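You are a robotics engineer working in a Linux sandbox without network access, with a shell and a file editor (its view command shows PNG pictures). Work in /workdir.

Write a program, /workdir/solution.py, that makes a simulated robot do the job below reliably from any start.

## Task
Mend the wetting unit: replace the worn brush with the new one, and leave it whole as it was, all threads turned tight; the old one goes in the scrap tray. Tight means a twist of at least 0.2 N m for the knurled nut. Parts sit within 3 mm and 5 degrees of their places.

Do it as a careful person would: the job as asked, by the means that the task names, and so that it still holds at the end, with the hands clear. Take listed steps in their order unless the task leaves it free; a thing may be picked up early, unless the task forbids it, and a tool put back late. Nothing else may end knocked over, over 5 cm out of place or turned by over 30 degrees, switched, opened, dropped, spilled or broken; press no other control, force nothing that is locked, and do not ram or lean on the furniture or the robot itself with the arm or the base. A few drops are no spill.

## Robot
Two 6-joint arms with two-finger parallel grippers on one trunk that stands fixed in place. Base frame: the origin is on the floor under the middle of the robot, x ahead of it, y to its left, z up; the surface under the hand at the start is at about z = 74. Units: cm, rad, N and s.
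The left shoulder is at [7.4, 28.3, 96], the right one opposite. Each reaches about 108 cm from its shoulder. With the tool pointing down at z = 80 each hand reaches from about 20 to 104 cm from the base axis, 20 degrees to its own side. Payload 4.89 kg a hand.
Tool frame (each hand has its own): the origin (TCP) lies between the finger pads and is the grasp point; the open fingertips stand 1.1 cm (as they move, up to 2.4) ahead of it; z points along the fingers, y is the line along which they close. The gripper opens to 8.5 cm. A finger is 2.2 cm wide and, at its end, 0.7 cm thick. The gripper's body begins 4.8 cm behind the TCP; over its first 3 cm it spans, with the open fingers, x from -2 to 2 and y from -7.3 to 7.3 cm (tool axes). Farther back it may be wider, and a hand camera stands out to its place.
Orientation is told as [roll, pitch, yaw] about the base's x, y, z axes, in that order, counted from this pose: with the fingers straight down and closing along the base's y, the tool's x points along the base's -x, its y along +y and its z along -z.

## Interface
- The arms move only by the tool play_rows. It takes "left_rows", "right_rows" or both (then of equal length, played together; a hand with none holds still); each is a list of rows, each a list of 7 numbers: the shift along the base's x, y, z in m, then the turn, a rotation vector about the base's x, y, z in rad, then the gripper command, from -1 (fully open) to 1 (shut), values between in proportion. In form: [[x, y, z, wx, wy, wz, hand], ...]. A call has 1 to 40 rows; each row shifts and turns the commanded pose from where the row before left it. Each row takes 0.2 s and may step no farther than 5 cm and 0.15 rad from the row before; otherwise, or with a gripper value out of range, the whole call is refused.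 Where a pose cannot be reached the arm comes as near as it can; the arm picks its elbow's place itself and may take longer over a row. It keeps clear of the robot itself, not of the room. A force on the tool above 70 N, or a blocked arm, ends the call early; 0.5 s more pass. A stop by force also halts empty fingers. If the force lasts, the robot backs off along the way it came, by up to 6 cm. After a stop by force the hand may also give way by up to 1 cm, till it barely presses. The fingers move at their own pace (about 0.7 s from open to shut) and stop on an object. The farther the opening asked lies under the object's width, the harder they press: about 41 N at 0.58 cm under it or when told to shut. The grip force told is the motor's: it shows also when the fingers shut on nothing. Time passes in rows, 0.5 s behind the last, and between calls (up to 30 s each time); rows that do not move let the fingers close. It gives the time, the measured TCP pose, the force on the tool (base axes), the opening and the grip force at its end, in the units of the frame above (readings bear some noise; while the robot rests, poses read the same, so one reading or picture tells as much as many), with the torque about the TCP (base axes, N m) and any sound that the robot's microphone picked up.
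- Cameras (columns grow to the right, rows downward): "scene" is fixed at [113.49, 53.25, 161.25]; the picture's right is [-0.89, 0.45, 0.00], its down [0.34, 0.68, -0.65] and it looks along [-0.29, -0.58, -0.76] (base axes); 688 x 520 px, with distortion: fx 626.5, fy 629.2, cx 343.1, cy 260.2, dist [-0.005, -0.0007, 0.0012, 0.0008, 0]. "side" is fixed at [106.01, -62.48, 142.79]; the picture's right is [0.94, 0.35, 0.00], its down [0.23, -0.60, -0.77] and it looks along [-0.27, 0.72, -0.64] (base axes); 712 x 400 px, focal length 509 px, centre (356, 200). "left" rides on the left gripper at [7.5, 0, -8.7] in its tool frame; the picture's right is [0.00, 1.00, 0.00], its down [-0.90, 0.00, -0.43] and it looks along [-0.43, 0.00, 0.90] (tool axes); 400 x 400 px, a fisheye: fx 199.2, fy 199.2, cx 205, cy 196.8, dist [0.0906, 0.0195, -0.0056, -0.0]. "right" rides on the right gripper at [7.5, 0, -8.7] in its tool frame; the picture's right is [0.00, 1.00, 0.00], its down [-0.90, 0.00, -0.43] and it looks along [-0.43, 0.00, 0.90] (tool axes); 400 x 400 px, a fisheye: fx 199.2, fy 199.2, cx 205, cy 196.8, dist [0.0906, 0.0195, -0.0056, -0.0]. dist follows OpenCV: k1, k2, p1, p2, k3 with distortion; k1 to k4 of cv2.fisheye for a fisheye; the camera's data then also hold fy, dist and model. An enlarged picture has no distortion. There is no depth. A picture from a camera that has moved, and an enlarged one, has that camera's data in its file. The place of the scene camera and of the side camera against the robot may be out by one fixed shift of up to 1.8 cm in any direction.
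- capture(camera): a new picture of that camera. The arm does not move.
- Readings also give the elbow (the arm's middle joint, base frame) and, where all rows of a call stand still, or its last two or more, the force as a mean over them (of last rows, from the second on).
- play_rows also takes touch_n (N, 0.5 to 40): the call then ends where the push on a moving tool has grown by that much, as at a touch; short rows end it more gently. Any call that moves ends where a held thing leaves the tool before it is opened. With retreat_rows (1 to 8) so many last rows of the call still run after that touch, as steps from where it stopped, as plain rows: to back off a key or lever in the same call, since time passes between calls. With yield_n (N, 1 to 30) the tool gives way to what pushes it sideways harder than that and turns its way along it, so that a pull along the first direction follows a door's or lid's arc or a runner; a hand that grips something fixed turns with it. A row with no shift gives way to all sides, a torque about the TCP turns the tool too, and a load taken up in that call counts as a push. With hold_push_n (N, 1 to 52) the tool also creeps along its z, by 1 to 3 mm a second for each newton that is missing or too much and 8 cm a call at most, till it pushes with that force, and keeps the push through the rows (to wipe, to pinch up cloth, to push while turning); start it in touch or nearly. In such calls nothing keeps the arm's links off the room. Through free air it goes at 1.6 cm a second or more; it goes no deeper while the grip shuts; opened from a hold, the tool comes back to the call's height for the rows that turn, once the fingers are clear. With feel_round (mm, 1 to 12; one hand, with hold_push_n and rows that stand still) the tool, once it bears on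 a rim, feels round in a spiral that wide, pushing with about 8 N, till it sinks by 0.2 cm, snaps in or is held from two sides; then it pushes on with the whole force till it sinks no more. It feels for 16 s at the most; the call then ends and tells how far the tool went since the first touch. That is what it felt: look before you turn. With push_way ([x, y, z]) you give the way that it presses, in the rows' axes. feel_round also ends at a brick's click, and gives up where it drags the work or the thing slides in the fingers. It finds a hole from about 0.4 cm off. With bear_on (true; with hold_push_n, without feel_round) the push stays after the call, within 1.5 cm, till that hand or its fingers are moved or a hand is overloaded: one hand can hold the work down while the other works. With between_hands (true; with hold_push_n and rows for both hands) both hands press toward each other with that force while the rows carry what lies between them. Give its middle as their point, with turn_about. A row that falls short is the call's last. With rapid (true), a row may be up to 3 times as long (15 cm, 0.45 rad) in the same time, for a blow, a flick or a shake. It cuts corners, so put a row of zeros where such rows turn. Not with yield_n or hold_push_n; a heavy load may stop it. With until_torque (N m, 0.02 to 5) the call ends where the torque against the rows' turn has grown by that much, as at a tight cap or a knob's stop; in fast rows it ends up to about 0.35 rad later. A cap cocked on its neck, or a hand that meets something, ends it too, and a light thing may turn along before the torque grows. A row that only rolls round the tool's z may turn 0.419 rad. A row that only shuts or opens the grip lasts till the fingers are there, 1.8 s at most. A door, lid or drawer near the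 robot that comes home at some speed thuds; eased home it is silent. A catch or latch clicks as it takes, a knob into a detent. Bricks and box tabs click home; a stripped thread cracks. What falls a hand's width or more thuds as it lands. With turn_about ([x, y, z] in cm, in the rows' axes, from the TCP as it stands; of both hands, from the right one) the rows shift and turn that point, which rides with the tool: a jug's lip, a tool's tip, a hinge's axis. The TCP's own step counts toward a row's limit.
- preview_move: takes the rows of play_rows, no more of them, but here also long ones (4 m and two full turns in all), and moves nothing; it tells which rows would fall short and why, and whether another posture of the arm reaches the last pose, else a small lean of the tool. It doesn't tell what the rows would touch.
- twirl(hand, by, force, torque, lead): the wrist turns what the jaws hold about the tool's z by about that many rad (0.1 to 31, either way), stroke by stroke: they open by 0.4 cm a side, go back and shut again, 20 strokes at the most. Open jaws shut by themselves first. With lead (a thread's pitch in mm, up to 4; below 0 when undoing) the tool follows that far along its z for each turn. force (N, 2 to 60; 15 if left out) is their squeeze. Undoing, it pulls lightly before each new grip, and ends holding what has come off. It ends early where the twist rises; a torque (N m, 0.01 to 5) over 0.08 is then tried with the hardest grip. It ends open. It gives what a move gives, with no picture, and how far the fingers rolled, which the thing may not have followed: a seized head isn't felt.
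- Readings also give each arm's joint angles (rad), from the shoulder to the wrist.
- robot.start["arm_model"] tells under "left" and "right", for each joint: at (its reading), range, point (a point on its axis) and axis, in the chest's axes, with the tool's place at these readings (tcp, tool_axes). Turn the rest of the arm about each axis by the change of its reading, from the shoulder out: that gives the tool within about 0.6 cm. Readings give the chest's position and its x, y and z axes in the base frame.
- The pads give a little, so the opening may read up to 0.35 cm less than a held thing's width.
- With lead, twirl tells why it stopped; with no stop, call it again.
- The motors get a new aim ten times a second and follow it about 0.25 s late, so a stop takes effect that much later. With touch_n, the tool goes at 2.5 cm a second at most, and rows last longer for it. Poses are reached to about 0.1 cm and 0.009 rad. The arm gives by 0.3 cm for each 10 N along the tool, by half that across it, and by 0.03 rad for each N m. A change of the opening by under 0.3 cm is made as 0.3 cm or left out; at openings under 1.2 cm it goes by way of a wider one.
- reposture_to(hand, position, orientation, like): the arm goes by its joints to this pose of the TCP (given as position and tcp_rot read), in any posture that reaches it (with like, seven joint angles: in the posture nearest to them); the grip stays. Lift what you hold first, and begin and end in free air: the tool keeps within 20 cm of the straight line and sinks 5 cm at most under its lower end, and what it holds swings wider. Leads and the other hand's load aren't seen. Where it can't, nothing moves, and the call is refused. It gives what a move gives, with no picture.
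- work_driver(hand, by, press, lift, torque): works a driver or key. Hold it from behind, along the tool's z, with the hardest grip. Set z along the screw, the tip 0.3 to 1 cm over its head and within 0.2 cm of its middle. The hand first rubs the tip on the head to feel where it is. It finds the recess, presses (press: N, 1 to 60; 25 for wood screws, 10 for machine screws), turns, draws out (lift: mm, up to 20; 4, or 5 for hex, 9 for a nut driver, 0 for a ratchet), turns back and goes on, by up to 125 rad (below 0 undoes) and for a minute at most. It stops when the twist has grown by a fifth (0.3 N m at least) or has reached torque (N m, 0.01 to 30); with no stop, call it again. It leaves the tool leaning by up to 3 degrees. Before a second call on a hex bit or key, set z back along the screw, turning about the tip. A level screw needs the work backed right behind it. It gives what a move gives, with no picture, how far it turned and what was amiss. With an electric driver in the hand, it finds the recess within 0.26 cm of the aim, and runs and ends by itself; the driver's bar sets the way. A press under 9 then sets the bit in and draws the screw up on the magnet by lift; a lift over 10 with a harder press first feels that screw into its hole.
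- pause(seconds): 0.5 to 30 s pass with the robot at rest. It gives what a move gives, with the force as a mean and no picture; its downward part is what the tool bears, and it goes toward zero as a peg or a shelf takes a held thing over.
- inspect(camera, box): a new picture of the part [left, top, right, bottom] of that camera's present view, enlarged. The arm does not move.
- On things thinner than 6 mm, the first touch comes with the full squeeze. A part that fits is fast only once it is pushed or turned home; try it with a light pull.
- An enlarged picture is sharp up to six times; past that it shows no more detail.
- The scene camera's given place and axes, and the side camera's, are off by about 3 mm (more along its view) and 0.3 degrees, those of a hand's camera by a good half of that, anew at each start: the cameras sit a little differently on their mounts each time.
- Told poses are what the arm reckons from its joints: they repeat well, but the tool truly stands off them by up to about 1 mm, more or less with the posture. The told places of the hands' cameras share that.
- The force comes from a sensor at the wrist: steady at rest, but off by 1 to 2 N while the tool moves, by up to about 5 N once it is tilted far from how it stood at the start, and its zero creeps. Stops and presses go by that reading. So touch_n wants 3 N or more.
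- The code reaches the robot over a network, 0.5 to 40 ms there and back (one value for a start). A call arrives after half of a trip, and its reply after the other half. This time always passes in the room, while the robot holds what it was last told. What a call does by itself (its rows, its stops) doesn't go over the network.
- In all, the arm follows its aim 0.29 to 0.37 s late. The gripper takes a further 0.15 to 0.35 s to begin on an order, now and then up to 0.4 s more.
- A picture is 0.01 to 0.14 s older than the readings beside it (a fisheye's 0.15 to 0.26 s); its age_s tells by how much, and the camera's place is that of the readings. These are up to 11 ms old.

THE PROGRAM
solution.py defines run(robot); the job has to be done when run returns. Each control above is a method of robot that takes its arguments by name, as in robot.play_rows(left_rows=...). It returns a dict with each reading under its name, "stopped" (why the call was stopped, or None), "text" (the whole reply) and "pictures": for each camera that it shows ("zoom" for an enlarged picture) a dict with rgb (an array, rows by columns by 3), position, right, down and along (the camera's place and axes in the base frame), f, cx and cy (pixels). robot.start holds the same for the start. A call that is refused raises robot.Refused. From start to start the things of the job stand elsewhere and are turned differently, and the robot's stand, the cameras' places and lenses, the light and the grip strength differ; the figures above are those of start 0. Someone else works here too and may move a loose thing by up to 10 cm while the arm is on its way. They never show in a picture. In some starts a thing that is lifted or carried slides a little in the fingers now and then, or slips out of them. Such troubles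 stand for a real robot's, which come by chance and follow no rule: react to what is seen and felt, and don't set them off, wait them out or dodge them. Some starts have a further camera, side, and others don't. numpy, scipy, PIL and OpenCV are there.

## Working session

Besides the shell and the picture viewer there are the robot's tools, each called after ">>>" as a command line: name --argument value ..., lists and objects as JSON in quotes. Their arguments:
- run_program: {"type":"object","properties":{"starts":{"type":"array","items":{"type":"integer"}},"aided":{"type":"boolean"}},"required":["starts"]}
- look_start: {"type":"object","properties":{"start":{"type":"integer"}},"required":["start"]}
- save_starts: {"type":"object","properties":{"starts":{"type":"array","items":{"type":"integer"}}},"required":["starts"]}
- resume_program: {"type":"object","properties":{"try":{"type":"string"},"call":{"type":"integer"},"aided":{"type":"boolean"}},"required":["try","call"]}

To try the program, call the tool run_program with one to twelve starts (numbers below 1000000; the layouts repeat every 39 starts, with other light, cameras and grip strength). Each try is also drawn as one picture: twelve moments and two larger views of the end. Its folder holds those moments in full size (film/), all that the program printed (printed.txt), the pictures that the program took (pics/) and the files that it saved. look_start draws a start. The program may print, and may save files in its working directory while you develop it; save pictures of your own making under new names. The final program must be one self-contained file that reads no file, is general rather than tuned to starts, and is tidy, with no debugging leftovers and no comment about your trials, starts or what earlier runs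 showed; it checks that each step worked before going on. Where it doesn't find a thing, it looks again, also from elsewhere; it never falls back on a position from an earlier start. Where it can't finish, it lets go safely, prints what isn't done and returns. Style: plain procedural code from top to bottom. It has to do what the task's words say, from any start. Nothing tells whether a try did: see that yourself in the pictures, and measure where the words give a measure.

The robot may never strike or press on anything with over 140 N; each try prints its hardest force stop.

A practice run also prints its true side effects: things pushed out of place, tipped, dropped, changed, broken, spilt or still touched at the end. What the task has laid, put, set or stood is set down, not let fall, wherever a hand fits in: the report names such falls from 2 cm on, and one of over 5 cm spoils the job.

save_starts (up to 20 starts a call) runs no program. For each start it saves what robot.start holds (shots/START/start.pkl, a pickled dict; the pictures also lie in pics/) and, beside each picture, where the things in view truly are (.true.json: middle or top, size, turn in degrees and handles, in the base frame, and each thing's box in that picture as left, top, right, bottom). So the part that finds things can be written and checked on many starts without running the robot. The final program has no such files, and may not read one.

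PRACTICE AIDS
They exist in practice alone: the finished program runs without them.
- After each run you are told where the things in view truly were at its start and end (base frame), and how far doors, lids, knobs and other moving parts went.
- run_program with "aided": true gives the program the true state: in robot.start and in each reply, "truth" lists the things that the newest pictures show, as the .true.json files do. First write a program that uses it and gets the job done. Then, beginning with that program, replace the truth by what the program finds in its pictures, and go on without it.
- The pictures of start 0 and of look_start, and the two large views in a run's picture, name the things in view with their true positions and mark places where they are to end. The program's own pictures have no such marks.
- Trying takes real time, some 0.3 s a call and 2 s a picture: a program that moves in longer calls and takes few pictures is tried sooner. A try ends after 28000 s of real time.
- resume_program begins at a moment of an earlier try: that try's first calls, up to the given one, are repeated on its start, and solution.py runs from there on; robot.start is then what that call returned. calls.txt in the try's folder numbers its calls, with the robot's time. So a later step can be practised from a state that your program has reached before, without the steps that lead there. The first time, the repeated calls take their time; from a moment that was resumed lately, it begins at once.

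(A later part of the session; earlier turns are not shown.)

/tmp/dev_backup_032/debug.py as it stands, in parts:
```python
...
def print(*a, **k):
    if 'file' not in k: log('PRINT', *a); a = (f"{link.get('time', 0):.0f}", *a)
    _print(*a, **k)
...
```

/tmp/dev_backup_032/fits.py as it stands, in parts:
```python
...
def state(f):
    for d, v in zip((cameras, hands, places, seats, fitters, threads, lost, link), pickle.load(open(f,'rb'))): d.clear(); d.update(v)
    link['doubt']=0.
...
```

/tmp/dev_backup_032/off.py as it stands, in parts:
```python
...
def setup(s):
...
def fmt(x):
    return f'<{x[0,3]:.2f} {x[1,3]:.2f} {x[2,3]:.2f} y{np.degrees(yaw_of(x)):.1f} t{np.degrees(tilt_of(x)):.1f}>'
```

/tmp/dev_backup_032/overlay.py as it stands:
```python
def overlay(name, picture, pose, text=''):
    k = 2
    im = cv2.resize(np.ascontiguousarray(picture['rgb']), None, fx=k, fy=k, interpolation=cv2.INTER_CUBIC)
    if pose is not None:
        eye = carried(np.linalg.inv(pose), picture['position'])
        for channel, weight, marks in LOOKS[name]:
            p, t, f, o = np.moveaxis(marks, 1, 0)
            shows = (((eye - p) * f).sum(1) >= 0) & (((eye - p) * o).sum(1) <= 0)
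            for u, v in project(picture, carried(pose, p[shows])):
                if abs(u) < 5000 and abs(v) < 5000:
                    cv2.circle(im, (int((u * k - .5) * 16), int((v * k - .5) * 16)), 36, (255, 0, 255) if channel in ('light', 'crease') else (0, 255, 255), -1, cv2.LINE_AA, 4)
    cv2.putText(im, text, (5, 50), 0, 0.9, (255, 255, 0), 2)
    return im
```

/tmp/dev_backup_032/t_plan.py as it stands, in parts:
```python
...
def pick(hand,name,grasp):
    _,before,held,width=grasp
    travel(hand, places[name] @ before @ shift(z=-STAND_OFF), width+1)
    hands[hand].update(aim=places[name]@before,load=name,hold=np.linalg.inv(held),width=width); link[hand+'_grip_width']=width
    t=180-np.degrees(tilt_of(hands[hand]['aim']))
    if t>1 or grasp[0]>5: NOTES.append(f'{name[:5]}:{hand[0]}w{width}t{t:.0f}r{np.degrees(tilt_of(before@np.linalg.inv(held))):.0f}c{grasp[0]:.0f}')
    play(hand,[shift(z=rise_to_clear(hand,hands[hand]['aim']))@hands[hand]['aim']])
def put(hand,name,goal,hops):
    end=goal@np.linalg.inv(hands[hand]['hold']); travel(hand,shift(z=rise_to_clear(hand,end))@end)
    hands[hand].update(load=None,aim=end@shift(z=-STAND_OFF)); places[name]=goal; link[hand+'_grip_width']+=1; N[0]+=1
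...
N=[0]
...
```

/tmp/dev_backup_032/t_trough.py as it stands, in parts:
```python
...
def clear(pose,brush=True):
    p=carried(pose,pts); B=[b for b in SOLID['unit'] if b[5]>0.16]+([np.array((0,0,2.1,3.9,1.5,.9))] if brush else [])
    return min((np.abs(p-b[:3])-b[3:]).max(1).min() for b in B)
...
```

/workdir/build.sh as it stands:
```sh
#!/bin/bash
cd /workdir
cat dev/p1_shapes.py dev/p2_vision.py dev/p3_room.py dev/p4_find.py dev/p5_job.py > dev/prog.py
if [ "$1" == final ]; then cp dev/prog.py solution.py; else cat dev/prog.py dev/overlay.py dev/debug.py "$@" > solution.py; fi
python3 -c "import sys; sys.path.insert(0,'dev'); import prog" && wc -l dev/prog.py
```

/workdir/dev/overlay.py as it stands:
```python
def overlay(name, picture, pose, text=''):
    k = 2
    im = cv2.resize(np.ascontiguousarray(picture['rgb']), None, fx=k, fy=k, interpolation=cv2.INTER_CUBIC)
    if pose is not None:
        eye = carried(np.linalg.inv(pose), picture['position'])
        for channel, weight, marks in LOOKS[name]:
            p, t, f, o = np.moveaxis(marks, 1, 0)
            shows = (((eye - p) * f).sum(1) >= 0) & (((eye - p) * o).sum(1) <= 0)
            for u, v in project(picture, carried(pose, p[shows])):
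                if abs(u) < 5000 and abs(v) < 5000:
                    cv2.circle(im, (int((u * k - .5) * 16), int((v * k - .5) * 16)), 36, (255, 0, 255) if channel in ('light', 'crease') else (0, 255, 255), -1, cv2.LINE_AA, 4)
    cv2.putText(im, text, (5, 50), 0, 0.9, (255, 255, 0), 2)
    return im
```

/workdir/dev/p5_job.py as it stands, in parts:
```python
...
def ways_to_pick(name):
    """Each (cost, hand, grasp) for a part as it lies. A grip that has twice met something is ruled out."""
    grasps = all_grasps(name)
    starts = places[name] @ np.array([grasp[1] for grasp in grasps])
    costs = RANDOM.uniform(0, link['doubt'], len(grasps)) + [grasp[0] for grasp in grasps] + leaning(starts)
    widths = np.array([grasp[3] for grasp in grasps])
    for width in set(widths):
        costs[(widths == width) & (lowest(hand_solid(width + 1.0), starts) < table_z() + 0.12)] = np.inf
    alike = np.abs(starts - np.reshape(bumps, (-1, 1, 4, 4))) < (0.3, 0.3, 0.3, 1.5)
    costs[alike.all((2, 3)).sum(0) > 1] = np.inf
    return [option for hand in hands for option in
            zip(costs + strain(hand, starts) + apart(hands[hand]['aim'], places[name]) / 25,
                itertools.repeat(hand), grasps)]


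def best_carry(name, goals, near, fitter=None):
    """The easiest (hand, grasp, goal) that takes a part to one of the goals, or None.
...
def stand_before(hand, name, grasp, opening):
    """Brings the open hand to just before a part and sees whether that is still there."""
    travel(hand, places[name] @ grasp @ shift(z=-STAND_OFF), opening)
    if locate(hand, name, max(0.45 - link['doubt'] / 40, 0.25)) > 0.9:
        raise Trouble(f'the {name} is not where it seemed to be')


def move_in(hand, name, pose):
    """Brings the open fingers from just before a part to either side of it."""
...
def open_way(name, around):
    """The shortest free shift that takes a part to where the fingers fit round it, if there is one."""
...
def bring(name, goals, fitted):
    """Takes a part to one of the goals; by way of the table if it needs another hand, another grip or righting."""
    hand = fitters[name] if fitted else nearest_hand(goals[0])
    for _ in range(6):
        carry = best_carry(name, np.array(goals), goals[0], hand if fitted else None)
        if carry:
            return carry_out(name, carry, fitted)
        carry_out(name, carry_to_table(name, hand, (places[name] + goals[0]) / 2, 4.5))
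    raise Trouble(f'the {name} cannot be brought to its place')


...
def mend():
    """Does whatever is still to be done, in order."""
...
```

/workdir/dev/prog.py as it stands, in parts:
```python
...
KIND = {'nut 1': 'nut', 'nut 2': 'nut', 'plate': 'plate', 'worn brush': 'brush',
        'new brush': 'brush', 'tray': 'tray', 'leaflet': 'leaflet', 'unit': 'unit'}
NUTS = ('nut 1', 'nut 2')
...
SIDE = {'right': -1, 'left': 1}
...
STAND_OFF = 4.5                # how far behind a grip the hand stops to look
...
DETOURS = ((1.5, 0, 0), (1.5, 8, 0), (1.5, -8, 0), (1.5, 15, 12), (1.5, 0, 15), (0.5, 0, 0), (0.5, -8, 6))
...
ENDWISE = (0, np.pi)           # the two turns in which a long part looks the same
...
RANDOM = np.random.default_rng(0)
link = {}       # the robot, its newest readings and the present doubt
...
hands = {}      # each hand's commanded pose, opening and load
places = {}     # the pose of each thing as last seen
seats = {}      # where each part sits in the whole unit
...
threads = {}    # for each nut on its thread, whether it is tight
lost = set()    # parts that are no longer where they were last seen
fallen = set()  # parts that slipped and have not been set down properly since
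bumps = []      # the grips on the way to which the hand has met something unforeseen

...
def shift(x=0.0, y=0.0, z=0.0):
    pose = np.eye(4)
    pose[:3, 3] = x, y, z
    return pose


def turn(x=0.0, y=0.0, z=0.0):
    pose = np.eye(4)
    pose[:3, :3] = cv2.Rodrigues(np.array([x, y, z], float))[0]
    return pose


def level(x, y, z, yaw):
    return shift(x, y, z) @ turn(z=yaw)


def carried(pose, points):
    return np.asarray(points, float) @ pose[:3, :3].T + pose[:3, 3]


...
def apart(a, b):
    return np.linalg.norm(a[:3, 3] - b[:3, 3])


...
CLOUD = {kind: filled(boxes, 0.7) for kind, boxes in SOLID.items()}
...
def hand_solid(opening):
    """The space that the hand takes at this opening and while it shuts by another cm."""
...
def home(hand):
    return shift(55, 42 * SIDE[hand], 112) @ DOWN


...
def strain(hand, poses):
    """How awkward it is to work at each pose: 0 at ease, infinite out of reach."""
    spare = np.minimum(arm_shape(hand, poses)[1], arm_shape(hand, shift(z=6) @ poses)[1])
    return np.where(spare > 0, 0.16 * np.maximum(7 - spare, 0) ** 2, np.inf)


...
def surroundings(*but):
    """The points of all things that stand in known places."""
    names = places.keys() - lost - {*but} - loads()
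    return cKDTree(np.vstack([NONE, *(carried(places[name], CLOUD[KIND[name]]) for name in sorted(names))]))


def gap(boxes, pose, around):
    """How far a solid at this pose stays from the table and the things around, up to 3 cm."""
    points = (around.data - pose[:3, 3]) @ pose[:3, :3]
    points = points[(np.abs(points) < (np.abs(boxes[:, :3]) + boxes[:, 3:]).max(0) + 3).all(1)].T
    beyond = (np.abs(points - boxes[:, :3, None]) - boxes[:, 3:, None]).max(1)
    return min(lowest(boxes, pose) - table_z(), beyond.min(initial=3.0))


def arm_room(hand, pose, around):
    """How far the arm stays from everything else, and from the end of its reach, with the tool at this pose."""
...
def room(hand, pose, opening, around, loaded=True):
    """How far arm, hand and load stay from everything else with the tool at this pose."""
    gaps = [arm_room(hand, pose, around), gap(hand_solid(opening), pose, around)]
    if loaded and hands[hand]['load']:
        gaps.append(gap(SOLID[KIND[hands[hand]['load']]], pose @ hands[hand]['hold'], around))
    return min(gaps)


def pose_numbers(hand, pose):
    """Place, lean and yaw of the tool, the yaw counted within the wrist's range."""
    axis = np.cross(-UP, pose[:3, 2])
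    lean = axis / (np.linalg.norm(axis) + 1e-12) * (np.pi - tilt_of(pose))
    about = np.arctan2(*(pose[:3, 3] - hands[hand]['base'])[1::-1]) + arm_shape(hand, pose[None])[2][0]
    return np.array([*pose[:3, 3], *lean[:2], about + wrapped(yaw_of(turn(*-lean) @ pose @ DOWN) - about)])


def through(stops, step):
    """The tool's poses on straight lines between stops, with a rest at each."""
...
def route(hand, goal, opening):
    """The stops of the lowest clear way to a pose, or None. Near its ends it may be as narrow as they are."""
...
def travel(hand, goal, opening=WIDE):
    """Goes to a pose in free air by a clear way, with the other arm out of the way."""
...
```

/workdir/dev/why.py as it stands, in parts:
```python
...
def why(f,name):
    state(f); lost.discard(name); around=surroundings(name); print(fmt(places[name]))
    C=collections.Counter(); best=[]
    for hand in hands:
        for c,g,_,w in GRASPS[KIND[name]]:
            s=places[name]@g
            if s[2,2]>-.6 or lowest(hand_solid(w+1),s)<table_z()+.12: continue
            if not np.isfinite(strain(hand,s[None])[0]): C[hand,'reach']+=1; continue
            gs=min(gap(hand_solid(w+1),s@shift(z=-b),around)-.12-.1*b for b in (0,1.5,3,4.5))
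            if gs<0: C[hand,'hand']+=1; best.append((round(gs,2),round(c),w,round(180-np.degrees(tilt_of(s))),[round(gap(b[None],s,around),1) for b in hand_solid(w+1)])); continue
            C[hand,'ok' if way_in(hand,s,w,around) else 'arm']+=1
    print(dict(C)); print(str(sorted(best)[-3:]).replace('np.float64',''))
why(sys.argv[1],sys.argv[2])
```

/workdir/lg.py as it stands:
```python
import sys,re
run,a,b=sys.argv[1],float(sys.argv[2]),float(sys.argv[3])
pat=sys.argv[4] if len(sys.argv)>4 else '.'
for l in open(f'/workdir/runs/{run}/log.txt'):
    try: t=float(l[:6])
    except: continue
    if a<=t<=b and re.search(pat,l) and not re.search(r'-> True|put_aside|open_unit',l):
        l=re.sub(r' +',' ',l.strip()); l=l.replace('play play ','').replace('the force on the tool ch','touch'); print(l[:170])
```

>>> run_program --starts '[64,29,30,31,32,33,34,35,36,37,38]'

```text
start 64: the program ran to its end; ended at 686 s after 288 calls; force stops 0; side effects: none; picture: runs/039_start64/film.png
truly, at the start (base frame, cm): new brush middle [70.4, -23.9, 76.3], turned -137.0 degrees; clamp plate middle [74.0, -5.0, 77.5], turned 90.0 degrees; knurled nut middle [74.0, -10.8, 78.9], turned 90.0 degrees; knurled nut middle [74.0, 0.8, 78.9], turned 90.0 degrees; worn brush middle [74.0, -5.0, 77.5], turned 90.0 degrees; scrap tray top [76.3, 19.1, 74.4], turned 83.0 degrees; leaflet middle [38.6, -16.8, 87.3], turned 103.0 degrees; scrap tray middle [76.3, 19.1, 75.5], turned 83.0 degrees
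truly, at the end (base frame, cm): new brush middle [74.0, -5.0, 77.5], turned -89.0 degrees; clamp plate middle [74.0, -4.9, 77.5], turned 90.0 degrees; knurled nut middle [74.0, -10.8, 78.9], turned -121.0 degrees; knurled nut middle [74.0, 0.8, 78.9], turned 74.0 degrees; worn brush middle [76.4, 19.6, 76.7], turned 83.0 degrees; scrap tray top [76.3, 19.1, 74.4], turned 83.0 degrees; leaflet middle [38.6, -16.8, 87.3], turned 103.0 degrees
The nut 1 is tight at 0.46 N m.
The nut 2 is tight at 0.37 N m.
The wetting unit is mended.

start 29: the program ran to its end; ended at 715 s after 291 calls; force stops 0; side effects: none; picture: runs/039_start29/film.png
truly, at the start (base frame, cm): new brush middle [94.0, -21.6, 76.3], turned -118.0 degrees; clamp plate middle [84.0, 0.0, 77.5], turned 90.0 degrees; knurled nut middle [84.0, -5.8, 78.9], turned 90.0 degrees; knurled nut middle [84.0, 5.8, 78.9], turned 90.0 degrees; worn brush middle [84.0, 0.0, 77.5], turned 90.0 degrees; scrap tray top [79.4, 18.4, 74.4], turned 89.0 degrees; scrap tray middle [79.4, 18.4, 75.5], turned 89.0 degrees; leaflet middle [57.3, 8.1, 87.3], turned 106.0 degrees
truly, at the end (base frame, cm): new brush middle [83.9, -0.1, 77.5], turned -90.0 degrees; clamp plate middle [84.0, 0.0, 77.5], turned 90.0 degrees; knurled nut middle [84.0, -5.8, 78.9], turned -112.0 degrees; knurled nut middle [84.0, 5.8, 78.9], turned -116.0 degrees; worn brush middle [79.2, 18.6, 76.7], turned 89.0 degrees; scrap tray top [79.4, 18.4, 74.4], turned 89.0 degrees
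The nut 1 is tight at 0.40 N m.
The nut 2 is tight at 0.39 N m.
The wetting unit is mended.

start 30: the program ran to its end; ended at 662 s after 287 calls; force stops 0; side effects: none; picture: runs/039_start30/film.png
truly, at the start (base frame, cm): new brush middle [88.0, -9.1, 76.3], turned 63.0 degrees; clamp plate middle [79.0, -5.0, 77.5], turned 90.0 degrees; knurled nut middle [79.0, -10.8, 78.9], turned 90.0 degrees; knurled nut middle [79.0, 0.8, 78.9], turned 90.0 degrees; worn brush middle [79.0, -5.0, 77.5], turned 90.0 degrees; scrap tray top [82.1, 15.2, 74.4], turned 78.0 degrees; leaflet middle [50.7, 8.7, 87.3], turned 99.0 degrees; scrap tray middle [82.1, 15.2, 75.5], turned 78.0 degrees
truly, at the end (base frame, cm): new brush middle [79.0, -5.0, 77.5], turned 91.0 degrees; clamp plate middle [79.0, -5.0, 77.5], turned 90.0 degrees; knurled nut middle [79.0, -10.8, 78.9], turned -117.0 degrees; knurled nut middle [79.0, 0.8, 78.9], turned -128.0 degrees; worn brush middle [82.2, 15.4, 76.7], turned 94.0 degrees; scrap tray top [82.1, 15.2, 74.4], turned 78.0 degrees; leaflet middle [50.7, 8.7, 87.3], turned 99.0 degrees
The nut 1 is tight at 0.41 N m.
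The nut 2 is tight at 0.40 N m.
The wetting unit is mended.

start 31: the program ran to its end; ended at 766 s after 322 calls; force stops 0; side effects: none; picture: runs/039_start31/film.png
truly, at the start (base frame, cm): new brush middle [89.0, -12.3, 76.3], turned 165.0 degrees; clamp plate middle [84.0, 5.0, 77.5], turned 90.0 degrees; knurled nut middle [84.0, -0.8, 78.9], turned 90.0 degrees; knurled nut middle [84.0, 10.8, 78.9], turned 90.0 degrees; worn brush middle [84.0, 5.0, 77.5], turned 90.0 degrees; scrap tray top [97.7, 26.2, 74.4], turned 68.0 degrees; leaflet middle [51.5, -5.7, 87.3], turned 76.0 degrees
truly, at the end (base frame, cm): new brush middle [84.0, 4.9, 77.5], turned 91.0 degrees; clamp plate middle [84.0, 5.0, 77.5], turned 90.0 degrees; knurled nut middle [84.0, -0.8, 78.9], turned -117.0 degrees; knurled nut middle [84.0, 10.8, 78.9], turned -117.0 degrees; worn brush middle [97.9, 26.0, 76.7], turned 159.0 degrees; scrap tray top [97.7, 26.2, 74.4], turned 68.0 degrees
Trouble: the tray is not where it seemed to be
Trouble: the nut 1 slipped from the fingers
The nut 1 is tight at 0.41 N m.
The nut 2 is tight at 0.39 N m.
The wetting unit is mended.

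start 32: the program ran to its end; ended at 524 s after 202 calls; force stops 0; side effects: none; picture: runs/039_start32/film.png
truly, at the start (base frame, cm): new brush middle [89.5, -23.4, 76.3], turned 46.0 degrees; clamp plate middle [79.0, 5.0, 77.5], turned 90.0 degrees; knurled nut middle [79.0, -0.8, 78.9], turned 90.0 degrees; knurled nut middle [79.0, 10.8, 78.9], turned 90.0 degrees; worn brush middle [79.0, 5.0, 77.5], turned 90.0 degrees; scrap tray top [92.3, 20.7, 74.4], turned 129.0 degrees; leaflet middle [54.9, 14.3, 87.3], turned 102.0 degrees
truly, at the end (base frame, cm): new brush middle [65.8, -10.0, 76.3], turned 60.0 degrees; clamp plate middle [71.5, 25.1, 74.5], turned 90.0 degrees; knurled nut middle [79.0, -9.9, 74.8], turned -91.0 degrees; knurled nut middle [79.1, 20.0, 74.8], turned -101.0 degrees; worn brush middle [91.9, 21.6, 76.7], turned 84.0 degrees; scrap tray top [92.3, 20.7, 74.4], turned 129.0 degrees; leaflet middle [54.9, 14.3, 87.3], turned 102.0 degrees
Trouble: the plate slipped from the fingers
Trouble: the new brush is not where it should be
Trouble: the left hand finds no clear way
Trouble: the left hand finds no clear way
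Trouble: the left hand finds no clear way
Trouble: the left hand finds no clear way
Trouble: the left hand finds no clear way
Trouble: the left hand finds no clear way
Trouble: the left hand finds no clear way
Not done: the new brush in its seat, the plate in its place, nut 1 tight, nut 2 tight

start 33: the program ran to its end; ended at 708 s after 291 calls; force stops 0; side effects: none; picture: runs/039_start33/film.png
truly, at the start (base frame, cm): new brush middle [91.6, -16.6, 76.3], turned 36.0 degrees; clamp plate middle [69.0, -5.0, 77.5], turned 90.0 degrees; knurled nut middle [69.0, -10.8, 78.9], turned 90.0 degrees; knurled nut middle [69.0, 0.8, 78.9], turned 90.0 degrees; worn brush middle [69.0, -5.0, 77.5], turned 90.0 degrees; scrap tray top [67.9, 21.0, 74.4], turned 65.0 degrees; leaflet middle [46.8, -7.6, 87.3], turned 92.0 degrees; scrap tray middle [67.9, 21.0, 75.5], turned 65.0 degrees
truly, at the end (base frame, cm): new brush middle [69.0, -5.1, 77.5], turned 91.0 degrees; clamp plate middle [69.0, -4.9, 77.5], turned 90.0 degrees; knurled nut middle [69.0, -10.8, 78.9], turned -118.0 degrees; knurled nut middle [69.0, 0.8, 78.9], turned -119.0 degrees; worn brush middle [67.9, 21.3, 76.7], turned 95.0 degrees; scrap tray top [67.9, 21.0, 74.4], turned 65.0 degrees; scrap tray middle [67.9, 21.0, 75.5], turned 65.0 degrees
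The nut 1 is tight at 0.37 N m.
The nut 2 is tight at 0.38 N m.
The wetting unit is mended.

start 34: the program ran to its end; ended at 704 s after 297 calls; force stops 0; side effects: none; picture: runs/039_start34/film.png
truly, at the start (base frame, cm): new brush middle [96.7, -4.3, 76.3], turned -9.0 degrees; clamp plate middle [84.0, 0.0, 77.5], turned 90.0 degrees; knurled nut middle [84.0, -5.8, 78.9], turned 90.0 degrees; knurled nut middle [84.0, 5.8, 78.9], turned 90.0 degrees; worn brush middle [84.0, 0.0, 77.5], turned 90.0 degrees; scrap tray top [81.6, 20.5, 74.4], turned 120.0 degrees; leaflet middle [54.2, 1.2, 87.3], turned 77.0 degrees; scrap tray middle [81.6, 20.5, 75.5], turned 120.0 degrees
truly, at the end (base frame, cm): new brush middle [83.9, -0.1, 77.5], turned 90.0 degrees; clamp plate middle [84.0, 0.0, 77.5], turned 90.0 degrees; knurled nut middle [84.0, -5.8, 78.9], turned 75.0 degrees; knurled nut middle [84.0, 5.8, 78.9], turned -117.0 degrees; worn brush middle [81.6, 20.8, 76.7], turned 89.0 degrees; scrap tray top [81.6, 20.5, 74.4], turned 120.0 degrees
The nut 1 is tight at 0.37 N m.
The nut 2 is tight at 0.40 N m.
The wetting unit is mended.

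start 35: the program ran to its end; ended at 750 s after 303 calls; force stops 0; side effects: none; picture: runs/039_start35/film.png
truly, at the start (base frame, cm): new brush middle [82.5, -23.8, 76.3], turned -17.0 degrees; clamp plate middle [84.0, -5.0, 77.5], turned 90.0 degrees; knurled nut middle [84.0, -10.8, 78.9], turned 90.0 degrees; knurled nut middle [84.0, 0.8, 78.9], turned 90.0 degrees; worn brush middle [84.0, -5.0, 77.5], turned 90.0 degrees; scrap tray top [82.3, 18.3, 74.4], turned 121.0 degrees; leaflet middle [59.9, -18.6, 87.3], turned 77.0 degrees; scrap tray middle [82.3, 18.3, 75.5], turned 121.0 degrees
truly, at the end (base frame, cm): new brush middle [84.0, -5.0, 77.5], turned -90.0 degrees; clamp plate middle [84.0, -4.9, 77.5], turned 90.0 degrees; knurled nut middle [84.0, -10.8, 78.9], turned -114.0 degrees; knurled nut middle [84.0, 0.8, 78.9], turned -111.0 degrees; worn brush middle [82.3, 18.5, 76.7], turned 91.0 degrees; scrap tray top [82.3, 18.3, 74.4], turned 121.0 degrees; leaflet middle [59.9, -18.6, 87.3], turned 77.0 degrees
Trouble: the nut 1 slipped from the fingers
The nut 1 is tight at 0.38 N m.
The nut 2 is tight at 0.38 N m.
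The wetting unit is mended.

start 36: the program ran to its end; ended at 752 s after 317 calls; force stops 0; side effects: none; picture: runs/039_start36/film.png
truly, at the start (base frame, cm): new brush middle [78.9, -28.0, 76.3], turned 103.0 degrees; clamp plate middle [69.0, 0.0, 77.5], turned 90.0 degrees; knurled nut middle [69.0, -5.8, 78.9], turned 90.0 degrees; knurled nut middle [69.0, 5.8, 78.9], turned 90.0 degrees; worn brush middle [69.0, 0.0, 77.5], turned 90.0 degrees; scrap tray top [78.2, 18.0, 74.4], turned 89.0 degrees; leaflet middle [45.0, -4.2, 87.3], turned 75.0 degrees; scrap tray middle [78.2, 18.0, 75.5], turned 89.0 degrees
truly, at the end (base frame, cm): new brush middle [69.0, -0.1, 77.5], turned 91.0 degrees; clamp plate middle [69.1, 0.0, 77.5], turned 90.0 degrees; knurled nut middle [69.0, -5.8, 78.9], turned -121.0 degrees; knurled nut middle [69.0, 5.8, 78.9], turned -120.0 degrees; worn brush middle [78.3, 18.1, 76.7], turned 89.0 degrees; scrap tray top [78.2, 18.0, 74.4], turned 89.0 degrees
Trouble: the new brush is not where it should be
The nut 1 is tight at 0.36 N m.
The nut 2 is tight at 0.36 N m.
The wetting unit is mended.

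start 37: the program ran to its end; ended at 729 s after 293 calls; force stops 0; side effects: none; picture: runs/039_start37/film.png
truly, at the start (base frame, cm): new brush middle [87.0, -32.1, 76.3], turned -121.0 degrees; clamp plate middle [84.0, -15.0, 77.5], turned 90.0 degrees; knurled nut middle [84.0, -20.8, 78.9], turned 90.0 degrees; knurled nut middle [84.0, -9.2, 78.9], turned 90.0 degrees; worn brush middle [84.0, -15.0, 77.5], turned 90.0 degrees; scrap tray top [76.4, 9.6, 74.4], turned 57.0 degrees; scrap tray middle [76.4, 9.6, 75.5], turned 57.0 degrees; leaflet middle [59.0, -26.1, 87.3], turned 74.0 degrees
truly, at the end (base frame, cm): new brush middle [83.9, -15.0, 77.5], turned -90.0 degrees; clamp plate middle [84.1, -15.0, 77.5], turned 90.0 degrees; knurled nut middle [84.0, -20.8, 78.9], turned -119.0 degrees; knurled nut middle [84.0, -9.2, 78.9], turned -113.0 degrees; worn brush middle [76.5, 9.5, 76.7], turned 87.0 degrees; scrap tray top [76.4, 9.6, 74.4], turned 57.0 degrees; leaflet middle [59.0, -26.1, 87.3], turned 74.0 degrees
Trouble: the tray is not where it seemed to be
The nut 1 is tight at 0.40 N m.
The nut 2 is tight at 0.37 N m.
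The wetting unit is mended.

start 38: the program ran to its end; ended at 810 s after 324 calls; force stops 0; side effects: none; picture: runs/039_start38/film.png
truly, at the start (base frame, cm): new brush middle [86.4, -27.7, 76.3], turned 134.0 degrees; clamp plate middle [79.0, -10.0, 77.5], turned 90.0 degrees; knurled nut middle [79.0, -15.8, 78.9], turned 90.0 degrees; knurled nut middle [79.0, -4.2, 78.9], turned 90.0 degrees; worn brush middle [79.0, -10.0, 77.5], turned 90.0 degrees; scrap tray top [89.9, 3.3, 74.4], turned 105.0 degrees; leaflet middle [56.3, -24.0, 87.3], turned 80.0 degrees
truly, at the end (base frame, cm): new brush middle [78.9, -10.1, 77.5], turned 90.0 degrees; clamp plate middle [79.1, -10.0, 77.5], turned 90.0 degrees; knurled nut middle [79.0, -15.8, 78.9], turned -161.0 degrees; knurled nut middle [79.0, -4.2, 78.9], turned -115.0 degrees; worn brush middle [90.1, 3.1, 76.7], turned 106.0 degrees; scrap tray top [89.9, 3.3, 74.4], turned 105.0 degrees; leaflet middle [56.3, -24.0, 87.3], turned 80.0 degrees
Trouble: the nut 1 slipped from the fingers
Trouble: the tray is not where it seemed to be
The nut 1 is tight at 0.38 N m.
The nut 2 is tight at 0.41 N m.
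The wetting unit is mended.
```

View /workdir/runs/039_start32/film.png

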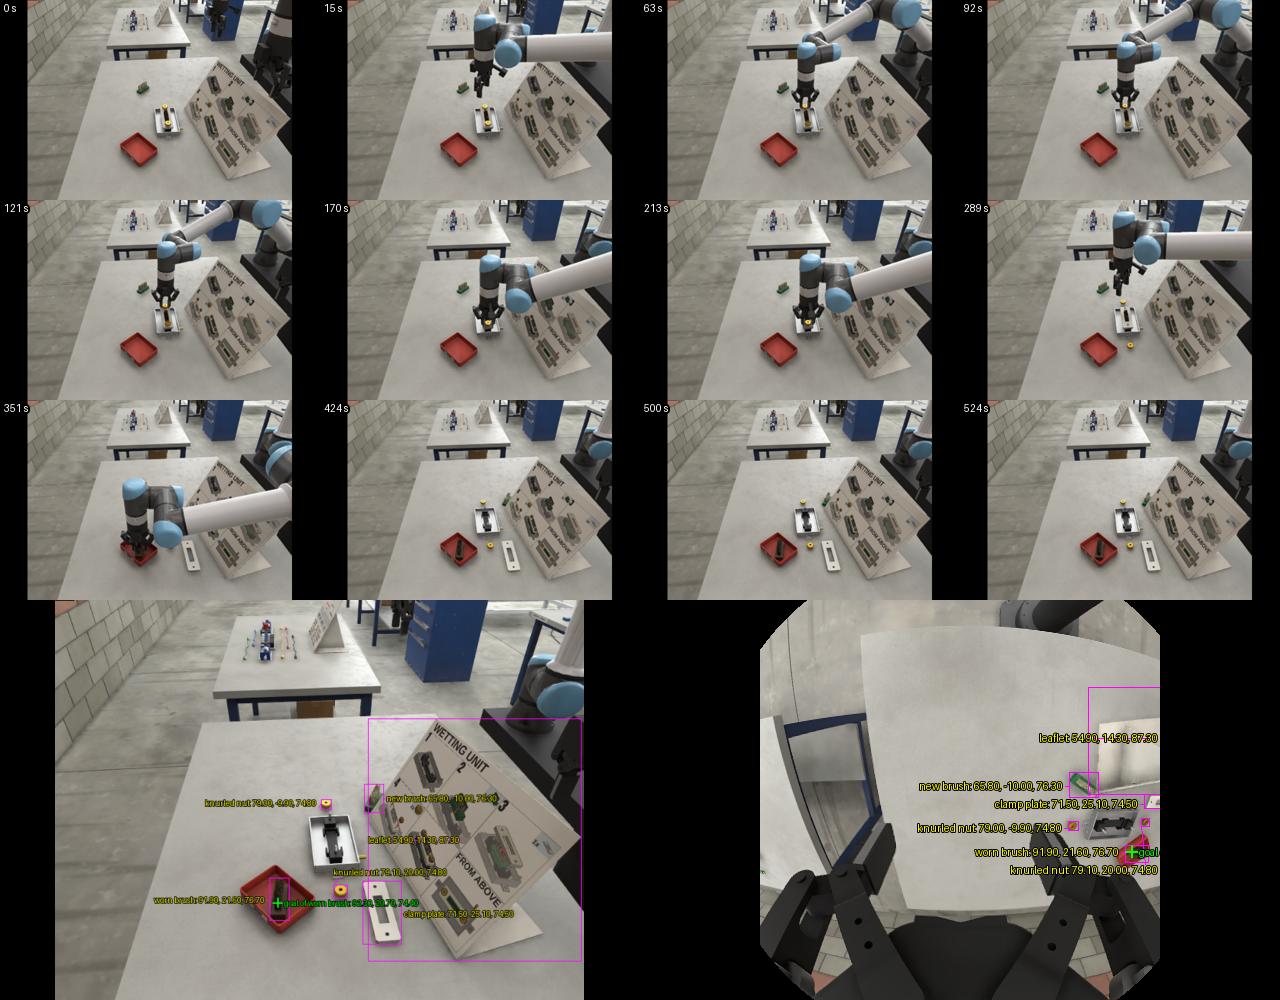

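```bash
cd /workdir && cp solution.py /tmp/final_039.py && ./build.sh
```

```text
1582 dev/prog.py
```

>>> run_program --starts '[32]' --aided true

```text
start 32: the program ran to its end; ended at 759 s after 319 calls; force stops 0; side effects: none; picture: runs/040_start32/film.png
truly, at the start (base frame, cm): new brush middle [89.5, -23.4, 76.3], turned 46.0 degrees; clamp plate middle [79.0, 5.0, 77.5], turned 90.0 degrees; knurled nut middle [79.0, -0.8, 78.9], turned 90.0 degrees; knurled nut middle [79.0, 10.8, 78.9], turned 90.0 degrees; worn brush middle [79.0, 5.0, 77.5], turned 90.0 degrees; scrap tray top [92.3, 20.7, 74.4], turned 129.0 degrees; leaflet middle [54.9, 14.3, 87.3], turned 102.0 degrees
truly, at the end (base frame, cm): new brush middle [79.0, 4.9, 77.5], turned 91.0 degrees; clamp plate middle [79.0, 5.1, 77.5], turned 90.0 degrees; knurled nut middle [79.0, -0.8, 78.9], turned -117.0 degrees; knurled nut middle [79.0, 10.8, 78.9], turned -118.0 degrees; worn brush middle [91.8, 21.7, 76.7], turned 85.0 degrees; scrap tray top [92.3, 20.7, 74.4], turned 129.0 degrees; leaflet middle [54.9, 14.3, 87.3], turned 102.0 degrees
364 Trouble: the new brush slipped from the fingers
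366 Trouble: stopped in row 3 (right hand): the held thing left the tool; the commanded pose is now the measured one
604 The nut 1 is tight at 0.38 N m.
751 The nut 2 is tight at 0.37 N m.
759 The wetting unit is mended.
```

```bash
cd /workdir && python lg.py 040_start32 300 470 'bring|pick|put |PRINT' | cut -c1-150; cat > /tmp/v.py <<'EOF'
import sys,time; sys.path.insert(0,'/workdir/dev')
from fits import *
import re
n=re.search(r'bring @(\d+) new brush',open('/workdir/runs/040_start32/log.txt').read())[1]
state('/workdir/runs/040_start32/state%04d.pkl'%int(n)); name='new brush'
print(n,fmt(places['leaflet']))
places[name]=level(65.8,-10,74.9,np.radians(60))
for h in hands: hands[h]['aim']=home(h)
goals=np.array([seats[name]@turn(z=y) for y in ENDWISE])
h,g,goal=best_carry(name,goals,goals[0],'left'); s=places[name]@g[1]@shift(z=-STAND_OFF); print(h,fmt(s),g[3])
around=surroundings()
print([round(arm_room(h,shift(z=z)@s,around),1) for z in range(0,30,2)]); print([round(gap(hand_solid(8.5),shift(z=z)@s,around),1) for z in range(0,30,2)]);print([round(gap(hand_solid(4),shift(z=z)@s,around),1) for z in range(0,30,2)])
t=time.time(); print(route(h,s,8.5),time.time()-t)
EOF
python /tmp/v.py | sed 's/np.float64//g'
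```

```text
304.9 put @130 left worn brush <91.93 21.79 75.23 y84.4 t0.0> False
339.9 bring @149 new brush [2] True
339.9 pick @149 right new brush (2.48 <0.00 0.00 1.90 y-0.0 t180.0> <0.00 0.00 1.90 y-0.0 t180.0> 3.00)
361.1 put @155 right new brush <71.51 -17.47 74.83 y60.0 t0.0> False
364.1 PRINT Trouble: the new brush slipped from the fingers
365.9 PRINT Trouble: stopped in row 3 (right hand): the held thing left the tool; the commanded pose is now the measured one
385.0 bring @169 new brush [2] True
385.0 pick @169 left new brush (2.48 <0.00 0.00 1.90 y180.0 t180.0> <0.00 0.00 1.90 y180.0 t180.0> 3.00)
407.7 put @176 left new brush <79.01 5.03 76.03 y89.9 t0.0> True
428.0 bring @185 plate [1] True
428.0 pick @185 left plate (4.81 <0.00 0.00 1.85 y180.0 t180.0> <0.00 0.00 1.85 y180.0 t180.0> 4.80)
439.5 put @191 left plate <79.01 5.03 77.43 y89.9 t0.0> True
457.0 bring @198 nut 1 [12] True
457.0 pick @198 right nut 1 (2.48 <0.00 0.00 1.65 y-30.0 t180.0> <0.00 0.00 1.65 y-90.0 t180.0> 2.72)
149 <54.79 14.69 73.93 y99.9 t0.0>
left <66.78 -11.89 81.65 y57.2 t161.2> 3.0
[(4.8), (5.7), (5.0), (4.2), (3.3), (2.3), (1.2), (-0.0), (-1.3), (-2.7), (-4.2), (-5.7), (-7.3), (-9.0), (-10.8)]
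[(0.6), (0.5), (1.1), (1.4), (1.8), (2.6), (3.0), (3.0), (3.0), (3.0), (3.0), (3.0), (3.0), (3.0), (3.0)]
[(0.8), (1.8), (1.6), (2.4), (2.9), (3.0), (3.0), (3.0), (3.0), (3.0), (3.0), (3.0), (3.0), (3.0), (3.0)]
None 9.645074367523193
```

```bash
cd /workdir && cat > /tmp/e.py <<'EOF'
import sys,re; sys.path.insert(0,'/workdir'); from ed import *
fn('route','''
def ways_between(hand, a, b):
    """The ways to try, each as the clearance wanted and its stops: low and plain ones first, then winding ones."""
    up = np.eye(6)[2]
    rises = sorted(itertools.product((0, 0.5, 1.2, 2, 3, 4.2, 6, 9, 15, 22, 30), repeat=2),
                   key=lambda rise: sum(rise) + 3 * max(a[2] + rise[0], b[2] + rise[1]))
    for wanted, x, y in DETOURS:
        for rise_a, rise_b in rises:
            detour = [(a + b + up * (rise_a + rise_b)) / 2 + [x, y * SIDE[hand], 0, 0, 0, 0]] if x or y else []
            yield wanted, [a, a + up * rise_a, *detour, b + up * rise_b, b]
    for size in np.linspace(6, 26, 1500):
        swerves = [[*RANDOM.uniform([-size, -size, 0], size), *-RANDOM.uniform() * end[3:5], 0] for end in (a, b)]
        yield 1.0, [a, a + swerves[0], b + swerves[1], b]


def route(hand, goal, opening):
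    """The stops of the first clear way to a pose, or None. Near its ends it may be as narrow as they are."""
    around = surroundings()
    ends = np.array([hands[hand]['aim'], goal])
    spare = [room(hand, end, opening, around) - 0.1 for end in ends]
    for wanted, stops in ways_between(hand, *(pose_numbers(hand, end) for end in ends)):
        poses = RANDOM.permutation([goal, *through(stops, 1.0)])
        needs = (spare + 0.2 * np.linalg.norm(poses[:, None, :2, 3] - ends[:, :2, 3], axis=2)).min(1)
        if all(room(hand, pose, opening, around) > min(need, wanted) for pose, need in zip(poses, needs)):
            return stops
    return None
''')
rep('''    travel(hand, places[name] @ grasp @ shift(z=-STAND_OFF), opening)
    if locate''','''    try:
        travel(hand, places[name] @ grasp @ shift(z=-STAND_OFF), opening)
    except Trouble:
        bumps.append(places[name] @ grasp)
        raise
    if locate''')
rep("carry = best_carry(name, np.array(goals), goals[0], hand if fitted else None)","carry = len(bumps) < 2 and best_carry(name, np.array(goals), goals[0], hand if fitted else None)")
rep('''    return [option for hand in hands for option in
            zip(costs + strain(hand, starts) + apart(hands[hand]['aim'], places[name]) / 25,
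                itertools.repeat(hand), grasps)]''','''    options = []
    for hand in hands:
        extra = apart(hands[hand]['aim'], places[name]) / 25 + RANDOM.uniform(0, 5 * len(bumps))
        options += zip(costs + strain(hand, starts) + extra, itertools.repeat(hand), grasps)
    return options''')
rep("# the grips on the way to which the hand has met something unforeseen","# the grips to which the hand has lately found its way barred")
EOF
python /tmp/e.py; ./build.sh; cat >> /tmp/v.py <<'EOF'
for k in range(4):
    t=time.time(); r=route(h,s,8.5); print(r and np.round(r[1:3],1).tolist(),time.time()-t)
hands[h].update(aim=shift(z=2)@places[name]@g[1],load=name,hold=np.linalg.inv(g[2]),width=3.)
t=time.time(); r=route(h,shift(z=4)@goal@g[2],3.); print(r and np.round(r,1).tolist(),time.time()-t)
EOF
python /tmp/v.py | tail -5; cat dev/t_plan.py
```

```text
1595 dev/prog.py
[[57.5, 37.7, 118.6, 0.0, 0.0, -0.0], [73.4, -16.5, 83.2, 0.0, 0.0, -2.1]] 10.153299808502197
[[54.8, 41.5, 114.7, 0.0, 0.0, -0.0], [72.4, -16.9, 87.0, 0.0, 0.0, -2.1]] 9.293737649917603
[[59.5, 43.8, 118.6, 0.0, 0.0, -0.0], [69.1, -19.3, 86.5, 0.1, 0.0, -2.1]] 11.42060923576355
[[56.1, 48.4, 116.7, 0.0, 0.0, -0.0], [71.7, -17.9, 88.5, 0.0, 0.0, -2.1]] 10.054203271865845
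[[66.1, -10.6, 79.4, 0.3, 0.2, -2.1], [63.5, -16.7, 83.4, 0.2, 0.1, -2.1], [83.7, 4.1, 86.9, 0.2, -0.0, -1.6], [79.0, 4.7, 82.1, 0.2, -0.0, -1.6]] 13.140217304229736
import os,sys,time; sys.path.insert(0,'/workdir/dev')
from off import *
from multiprocessing import Pool
T=[0]; NOTES=[]
def play(hand, poses, opening=None, **limit):
    st=hands[hand]; st['aim']=poses[-1]; T[0]+=0.2*len(poses)+.5
    if opening is not None: st['opening']=opening; link[hand+'_grip_width']=st['width'] if st['load'] else opening
    if st['load']: places[st['load']]=st['aim']@st['hold']
P.play=play; P.tool=lambda hand: hands[hand]['aim']
def pick(hand,name,grasp):
    _,before,held,width=grasp
    travel(hand, places[name] @ before @ shift(z=-STAND_OFF), width+1)
    hands[hand].update(aim=places[name]@before,load=name,hold=np.linalg.inv(held),width=width); link[hand+'_grip_width']=width
    t=180-np.degrees(tilt_of(hands[hand]['aim']))
    if t>1 or grasp[0]>5: NOTES.append(f'{name[:5]}:{hand[0]}w{width}t{t:.0f}r{np.degrees(tilt_of(before@np.linalg.inv(held))):.0f}c{grasp[0]:.0f}')
    play(hand,[shift(z=rise_to_clear(hand,hands[hand]['aim']))@hands[hand]['aim']])
def put(hand,name,goal,hops):
    end=goal@np.linalg.inv(hands[hand]['hold']); travel(hand,shift(z=rise_to_clear(hand,end))@end)
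    hands[hand].update(load=None,aim=end@shift(z=-STAND_OFF)); places[name]=goal; link[hand+'_grip_width']+=1; N[0]+=1
def unscrew(name):
    hand=fitters[name]
    for y in (np.pi,0): 
        travel(hand,places[name]@turn(z=y)@NUT_GRASP@shift(z=-STAND_OFF),3.6)
    del threads[name]; places[name]=shift(z=2.3)@places[name]
    hands[hand].update(aim=places[name]@NUT_GRASP,load=name,hold=np.linalg.inv(NUT_GRASP),width=2.7); link[hand+'_grip_width']=2.7
def screw_on(name):
    travel(fitters[name],places[name]@NUT_GRASP@shift(z=-STAND_OFF),3.6); threads[name]=True; places[name]=seats[name]
N=[0]
P.pick,P.put,P.unscrew,P.screw_on=pick,put,unscrew,screw_on
P.keep_track=lambda:None; P.locate=lambda *a,**k:0
def one(job):
    s,k=job; setup(s); threads.update({n:True for n in NUTS}); NOTES.clear(); N[0]=0; T[0]=0
    r=np.random.default_rng(s*100+k)
    if k:
        name=('new brush','new brush','tray')[k%3]
        for _ in range(100):
            a=r.uniform(0,6.3); d=r.uniform(5,10); p=shift(d*np.cos(a),d*np.sin(a))@places[name]@turn(z=r.uniform(-3,3) if name!='tray' else 0)
            if surroundings(name).query(carried(p,CLOUD[KIND[name]]))[0].min()>2 and p[0,3]<105: places[name]=p; break
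    link['doubt']=float(os.environ.get('DOUBT',0))
    info=f"brush {fmt(places['new brush'])} tray {fmt(places['tray'])}"
    t=time.time()
    try: mend(); res='ok'
    except Trouble as e: res='FAIL '+str(e)+info
    return f'{s},{k} {res} n{N[0]} cpu{time.time()-t:.0f} '+' '.join(NOTES)
if __name__=='__main__':
    jobs=eval(sys.argv[1])
    with Pool(2) as p:
        out=list(p.imap(one,jobs))
    for o in out:
        if len(sys.argv)>2 or 'FAIL' in o or ':' in o or 'n8' not in o: print(o)
    print(len(out))
```

>>> save_starts --starts '[20,21,22,23,24,64,26,27,28,29,30,31,32,33,34,35,36,37,38]'

```text
shots/20: start.pkl, pics/000_scene.true.json, pics/000_right.true.json, pics/000_left.true.json, pics/000_side.true.json
shots/21: start.pkl, pics/000_scene.true.json, pics/000_right.true.json, pics/000_left.true.json, pics/000_side.true.json
shots/22: start.pkl, pics/000_scene.true.json, pics/000_right.true.json, pics/000_left.true.json, pics/000_side.true.json
shots/23: start.pkl, pics/000_scene.true.json, pics/000_right.true.json, pics/000_left.true.json, pics/000_side.true.json
shots/24: start.pkl, pics/000_scene.true.json, pics/000_right.true.json, pics/000_left.true.json, pics/000_side.true.json
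shots/64: start.pkl, pics/000_scene.true.json, pics/000_right.true.json, pics/000_left.true.json, pics/000_side.true.json
shots/26: start.pkl, pics/000_scene.true.json, pics/000_right.true.json, pics/000_left.true.json, pics/000_side.true.json
shots/27: start.pkl, pics/000_scene.true.json, pics/000_right.true.json, pics/000_left.true.json, pics/000_side.true.json
shots/28: start.pkl, pics/000_scene.true.json, pics/000_right.true.json, pics/000_left.true.json, pics/000_side.true.json
shots/29: start.pkl, pics/000_scene.true.json, pics/000_right.true.json, pics/000_left.true.json, pics/000_side.true.json
shots/30: start.pkl, pics/000_scene.true.json, pics/000_right.true.json, pics/000_left.true.json, pics/000_side.true.json
shots/31: start.pkl, pics/000_scene.true.json, pics/000_right.true.json, pics/000_left.true.json, pics/000_side.true.json
shots/32: start.pkl, pics/000_scene.true.json, pics/000_right.true.json, pics/000_left.true.json, pics/000_side.true.json
shots/33: start.pkl, pics/000_scene.true.json, pics/000_right.true.json, pics/000_left.true.json, pics/000_side.true.json
shots/34: start.pkl, pics/000_scene.true.json, pics/000_right.true.json, pics/000_left.true.json, pics/000_side.true.json
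shots/35: start.pkl, pics/000_scene.true.json, pics/000_right.true.json, pics/000_left.true.json, pics/000_side.true.json
shots/36: start.pkl, pics/000_scene.true.json, pics/000_right.true.json, pics/000_left.true.json, pics/000_side.true.json
shots/37: start.pkl, pics/000_scene.true.json, pics/000_right.true.json, pics/000_left.true.json, pics/000_side.true.json
shots/38: start.pkl, pics/000_scene.true.json, pics/000_right.true.json, pics/000_left.true.json, pics/000_side.true.json
```

```bash
cd /workdir && ls shots | tr '\n' ' '; cat > dev/t_moved.py <<'EOF'
import os; os.environ['OMP_NUM_THREADS']=os.environ['OPENBLAS_NUM_THREADS']='1'
import sys; sys.path.insert(0,'/workdir/dev')
from t_plan import *
import t_plan
R=[None]; MOVED=set()
def nudge(name):
    MOVED.add(name)
    for _ in range(100):
        a=R[0].uniform(0,6.3); d=R[0].uniform(5,10); p=shift(d*np.cos(a),d*np.sin(a))@places[name]
        if surroundings(name).query(carried(p,CLOUD[KIND[name]]))[0].min()>1.2 and p[0,3]<105: places[name]=p; return
def put2(hand,name,goal,fitted):
    t_plan.put(hand,name,goal,fitted)
    if not fitted and name!='worn brush' and name not in MOVED: nudge(name)
def pick2(*a): t_plan.pick(*a); bumps.clear()
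def drag2(name):
    legs=open_way(name,surroundings(name)); NOTES.append('DRAG' if legs else 'NODRAG')
    if legs: places[name]=shift(*.7*legs[0])@places[name]
P.put=put2; P.pick=pick2; P.find=lost.discard; P.drag=drag2
class Rb: Refused=KeyboardInterrupt
def one(job):
    s,k=job; setup(s); bumps.clear(); fallen.clear(); link['robot']=Rb; threads.update({n:True for n in NUTS}); NOTES.clear(); N[0]=0; MOVED.clear()
    R[0]=np.random.default_rng(s*100+k); nudge('tray')
    if k%2: nudge('new brush')
    t=time.time(); troubles=[]; res='FAIL'
    while len(troubles)<10 and link['doubt']<24:
        try: mend(); res='ok'; break
        except Trouble as e:
            e=str(e); link['doubt']=4.*troubles.count(e); troubles.append(e)
    if troubles: print(s,k,res,len(troubles),set(troubles),[n for n in NOTES if 'DRAG' in n],[fmt(places[n]) for n in places if n in troubles[-1]],f'cpu{time.time()-t:.0f}',flush=True)
    return res
if __name__=='__main__':
    with Pool(2) as p: out=list(p.imap_unordered(one,eval(sys.argv[1])))
    print(len(out),out.count('ok'))
EOF
python dev/t_moved.py "[(s if s!=25 else 64,k) for k in range(4) for s in range(39)]"
```

```text
0 1 10 11 12 13 14 15 16 17 18 19 2 20 21 22 23 24 26 27 28 29 3 30 31 32 33 34 35 36 37 38 4 5 6 64 7 8 9 6 0 ok 1 {'no hand can carry the plate from where it lies'} ['DRAG'] ['<79.00 -10.00 77.50 y90.0 t0.0>'] cpu13
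19 1 FAIL 7 {'no hand can carry the new brush from where it lies'} ['NODRAG', 'NODRAG', 'NODRAG', 'NODRAG', 'NODRAG', 'NODRAG', 'NODRAG'] ['<100.59 -1.53 74.90 y-169.0 t0.0>'] cpu60
35 1 ok 1 {'no hand can carry the plate from where it lies'} ['DRAG'] ['<84.00 -5.00 77.50 y90.0 t0.0>'] cpu13
38 1 ok 1 {'no hand can carry the plate from where it lies'} ['DRAG'] ['<79.00 -10.00 77.50 y90.0 t0.0>'] cpu11
6 2 ok 1 {'no hand can carry the plate from where it lies'} ['DRAG'] ['<79.00 -10.00 77.50 y90.0 t0.0>'] cpu12
13 2 FAIL 7 {'no hand can carry the plate from where it lies'} ['NODRAG', 'NODRAG', 'NODRAG', 'NODRAG', 'NODRAG', 'NODRAG', 'NODRAG'] ['<99.70 -9.65 74.50 y90.0 t0.0>'] cpu66
35 2 ok 1 {'no hand can carry the plate from where it lies'} ['DRAG'] ['<84.00 -5.00 77.50 y90.0 t0.0>'] cpu10
Still running in the background as job /tmp/bash_jobs.1000/f16e8b9d923d (pid 10970).
```

```bash
cd /workdir; tail -n +8 /tmp/bash_jobs.1000/f16e8b9d923d/stdout | cut -c1-220; cat /tmp/bash_jobs.1000/f16e8b9d923d/stderr | tail -3; cat > /tmp/v.py <<'EOF'
import re,glob,numpy as np
# real moves by the other person: last put position against the next found position
for lg in sorted(glob.glob('/workdir/runs/0[23]*/log.txt')):
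    L=open(lg).read().split('\n'); last={}; slip=set()
    for l in L:
        m=re.search(r'(?:the|DROP) (nut \d|plate|new brush|worn brush) (slipped|<)',l)
        if m: last.pop(m[1],None)
        m=re.search(r'put @\d+ \w+ (nut \d|plate|new brush|worn brush)',l)
        if m: last.pop(m[1],None)
        m=re.search(r'fit#\d+ (locate|level) (nut \d|plate|new brush|tray) (0\.\d\d) <(\S+) (\S+) (\S+) y(\S+) t0.0',l)
        if m and float(m[3])>.55:
            p=np.array([float(m[i]) for i in (4,5)])
            if m[2] in last and 3<np.linalg.norm(p-last[m[2]]): print(lg[14:-8],m[2],last[m[2]].round(),(p-last[m[2]]).round())
            last[m[2]]=p
EOF
python /tmp/v.py
```

```text
1 2 ok 3 {'the worn brush cannot be brought to its place'} [] ['<103.67 -4.76 76.84 y121.9 t26.4>'] cpu567
156 154
020_start50 new brush [ 68. -17.] [-8.  1.]
023_start82 new brush [ 82. -15.] [-3. -5.]
023_start93 new brush [ 75. -24.] [ 0. -6.]
024_start129 new brush [79. -3.] [5. 8.]
024_start133 new brush [ 74. -15.] [ 0. -7.]
024_start136 plate [ 89. -25.] [-6. -5.]
027_start157 new brush [ 92. -34.] [-10.   3.]
027_start162 new brush [ 74. -27.] [-8. -5.]
027_start165 nut 1 [ 67. -33.] [-6.  6.]
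031_start198 nut 2 [69. 10.] [ 9. -0.]
031_start199 new brush [ 82. -15.] [ 4. -4.]
031_start209 nut 1 [ 85. -16.] [ 0. -8.]
031_start212 new brush [ 89. -12.] [5. 2.]
031_start213 nut 1 [ 79. -30.] [-6.  4.]
032_start201 nut 2 [ 76. -15.] [0. 4.]
032_start201 nut 2 [ 76. -10.] [ 0. -6.]
032_start201 nut 2 [ 76. -15.] [-0. 11.]
032_start201 nut 2 [76. -4.] [  0. -13.]
038_start144 nut 2 [77.  2.] [4. 4.]
038_start61 nut 1 [ 79. -25.] [-9. -2.]
```

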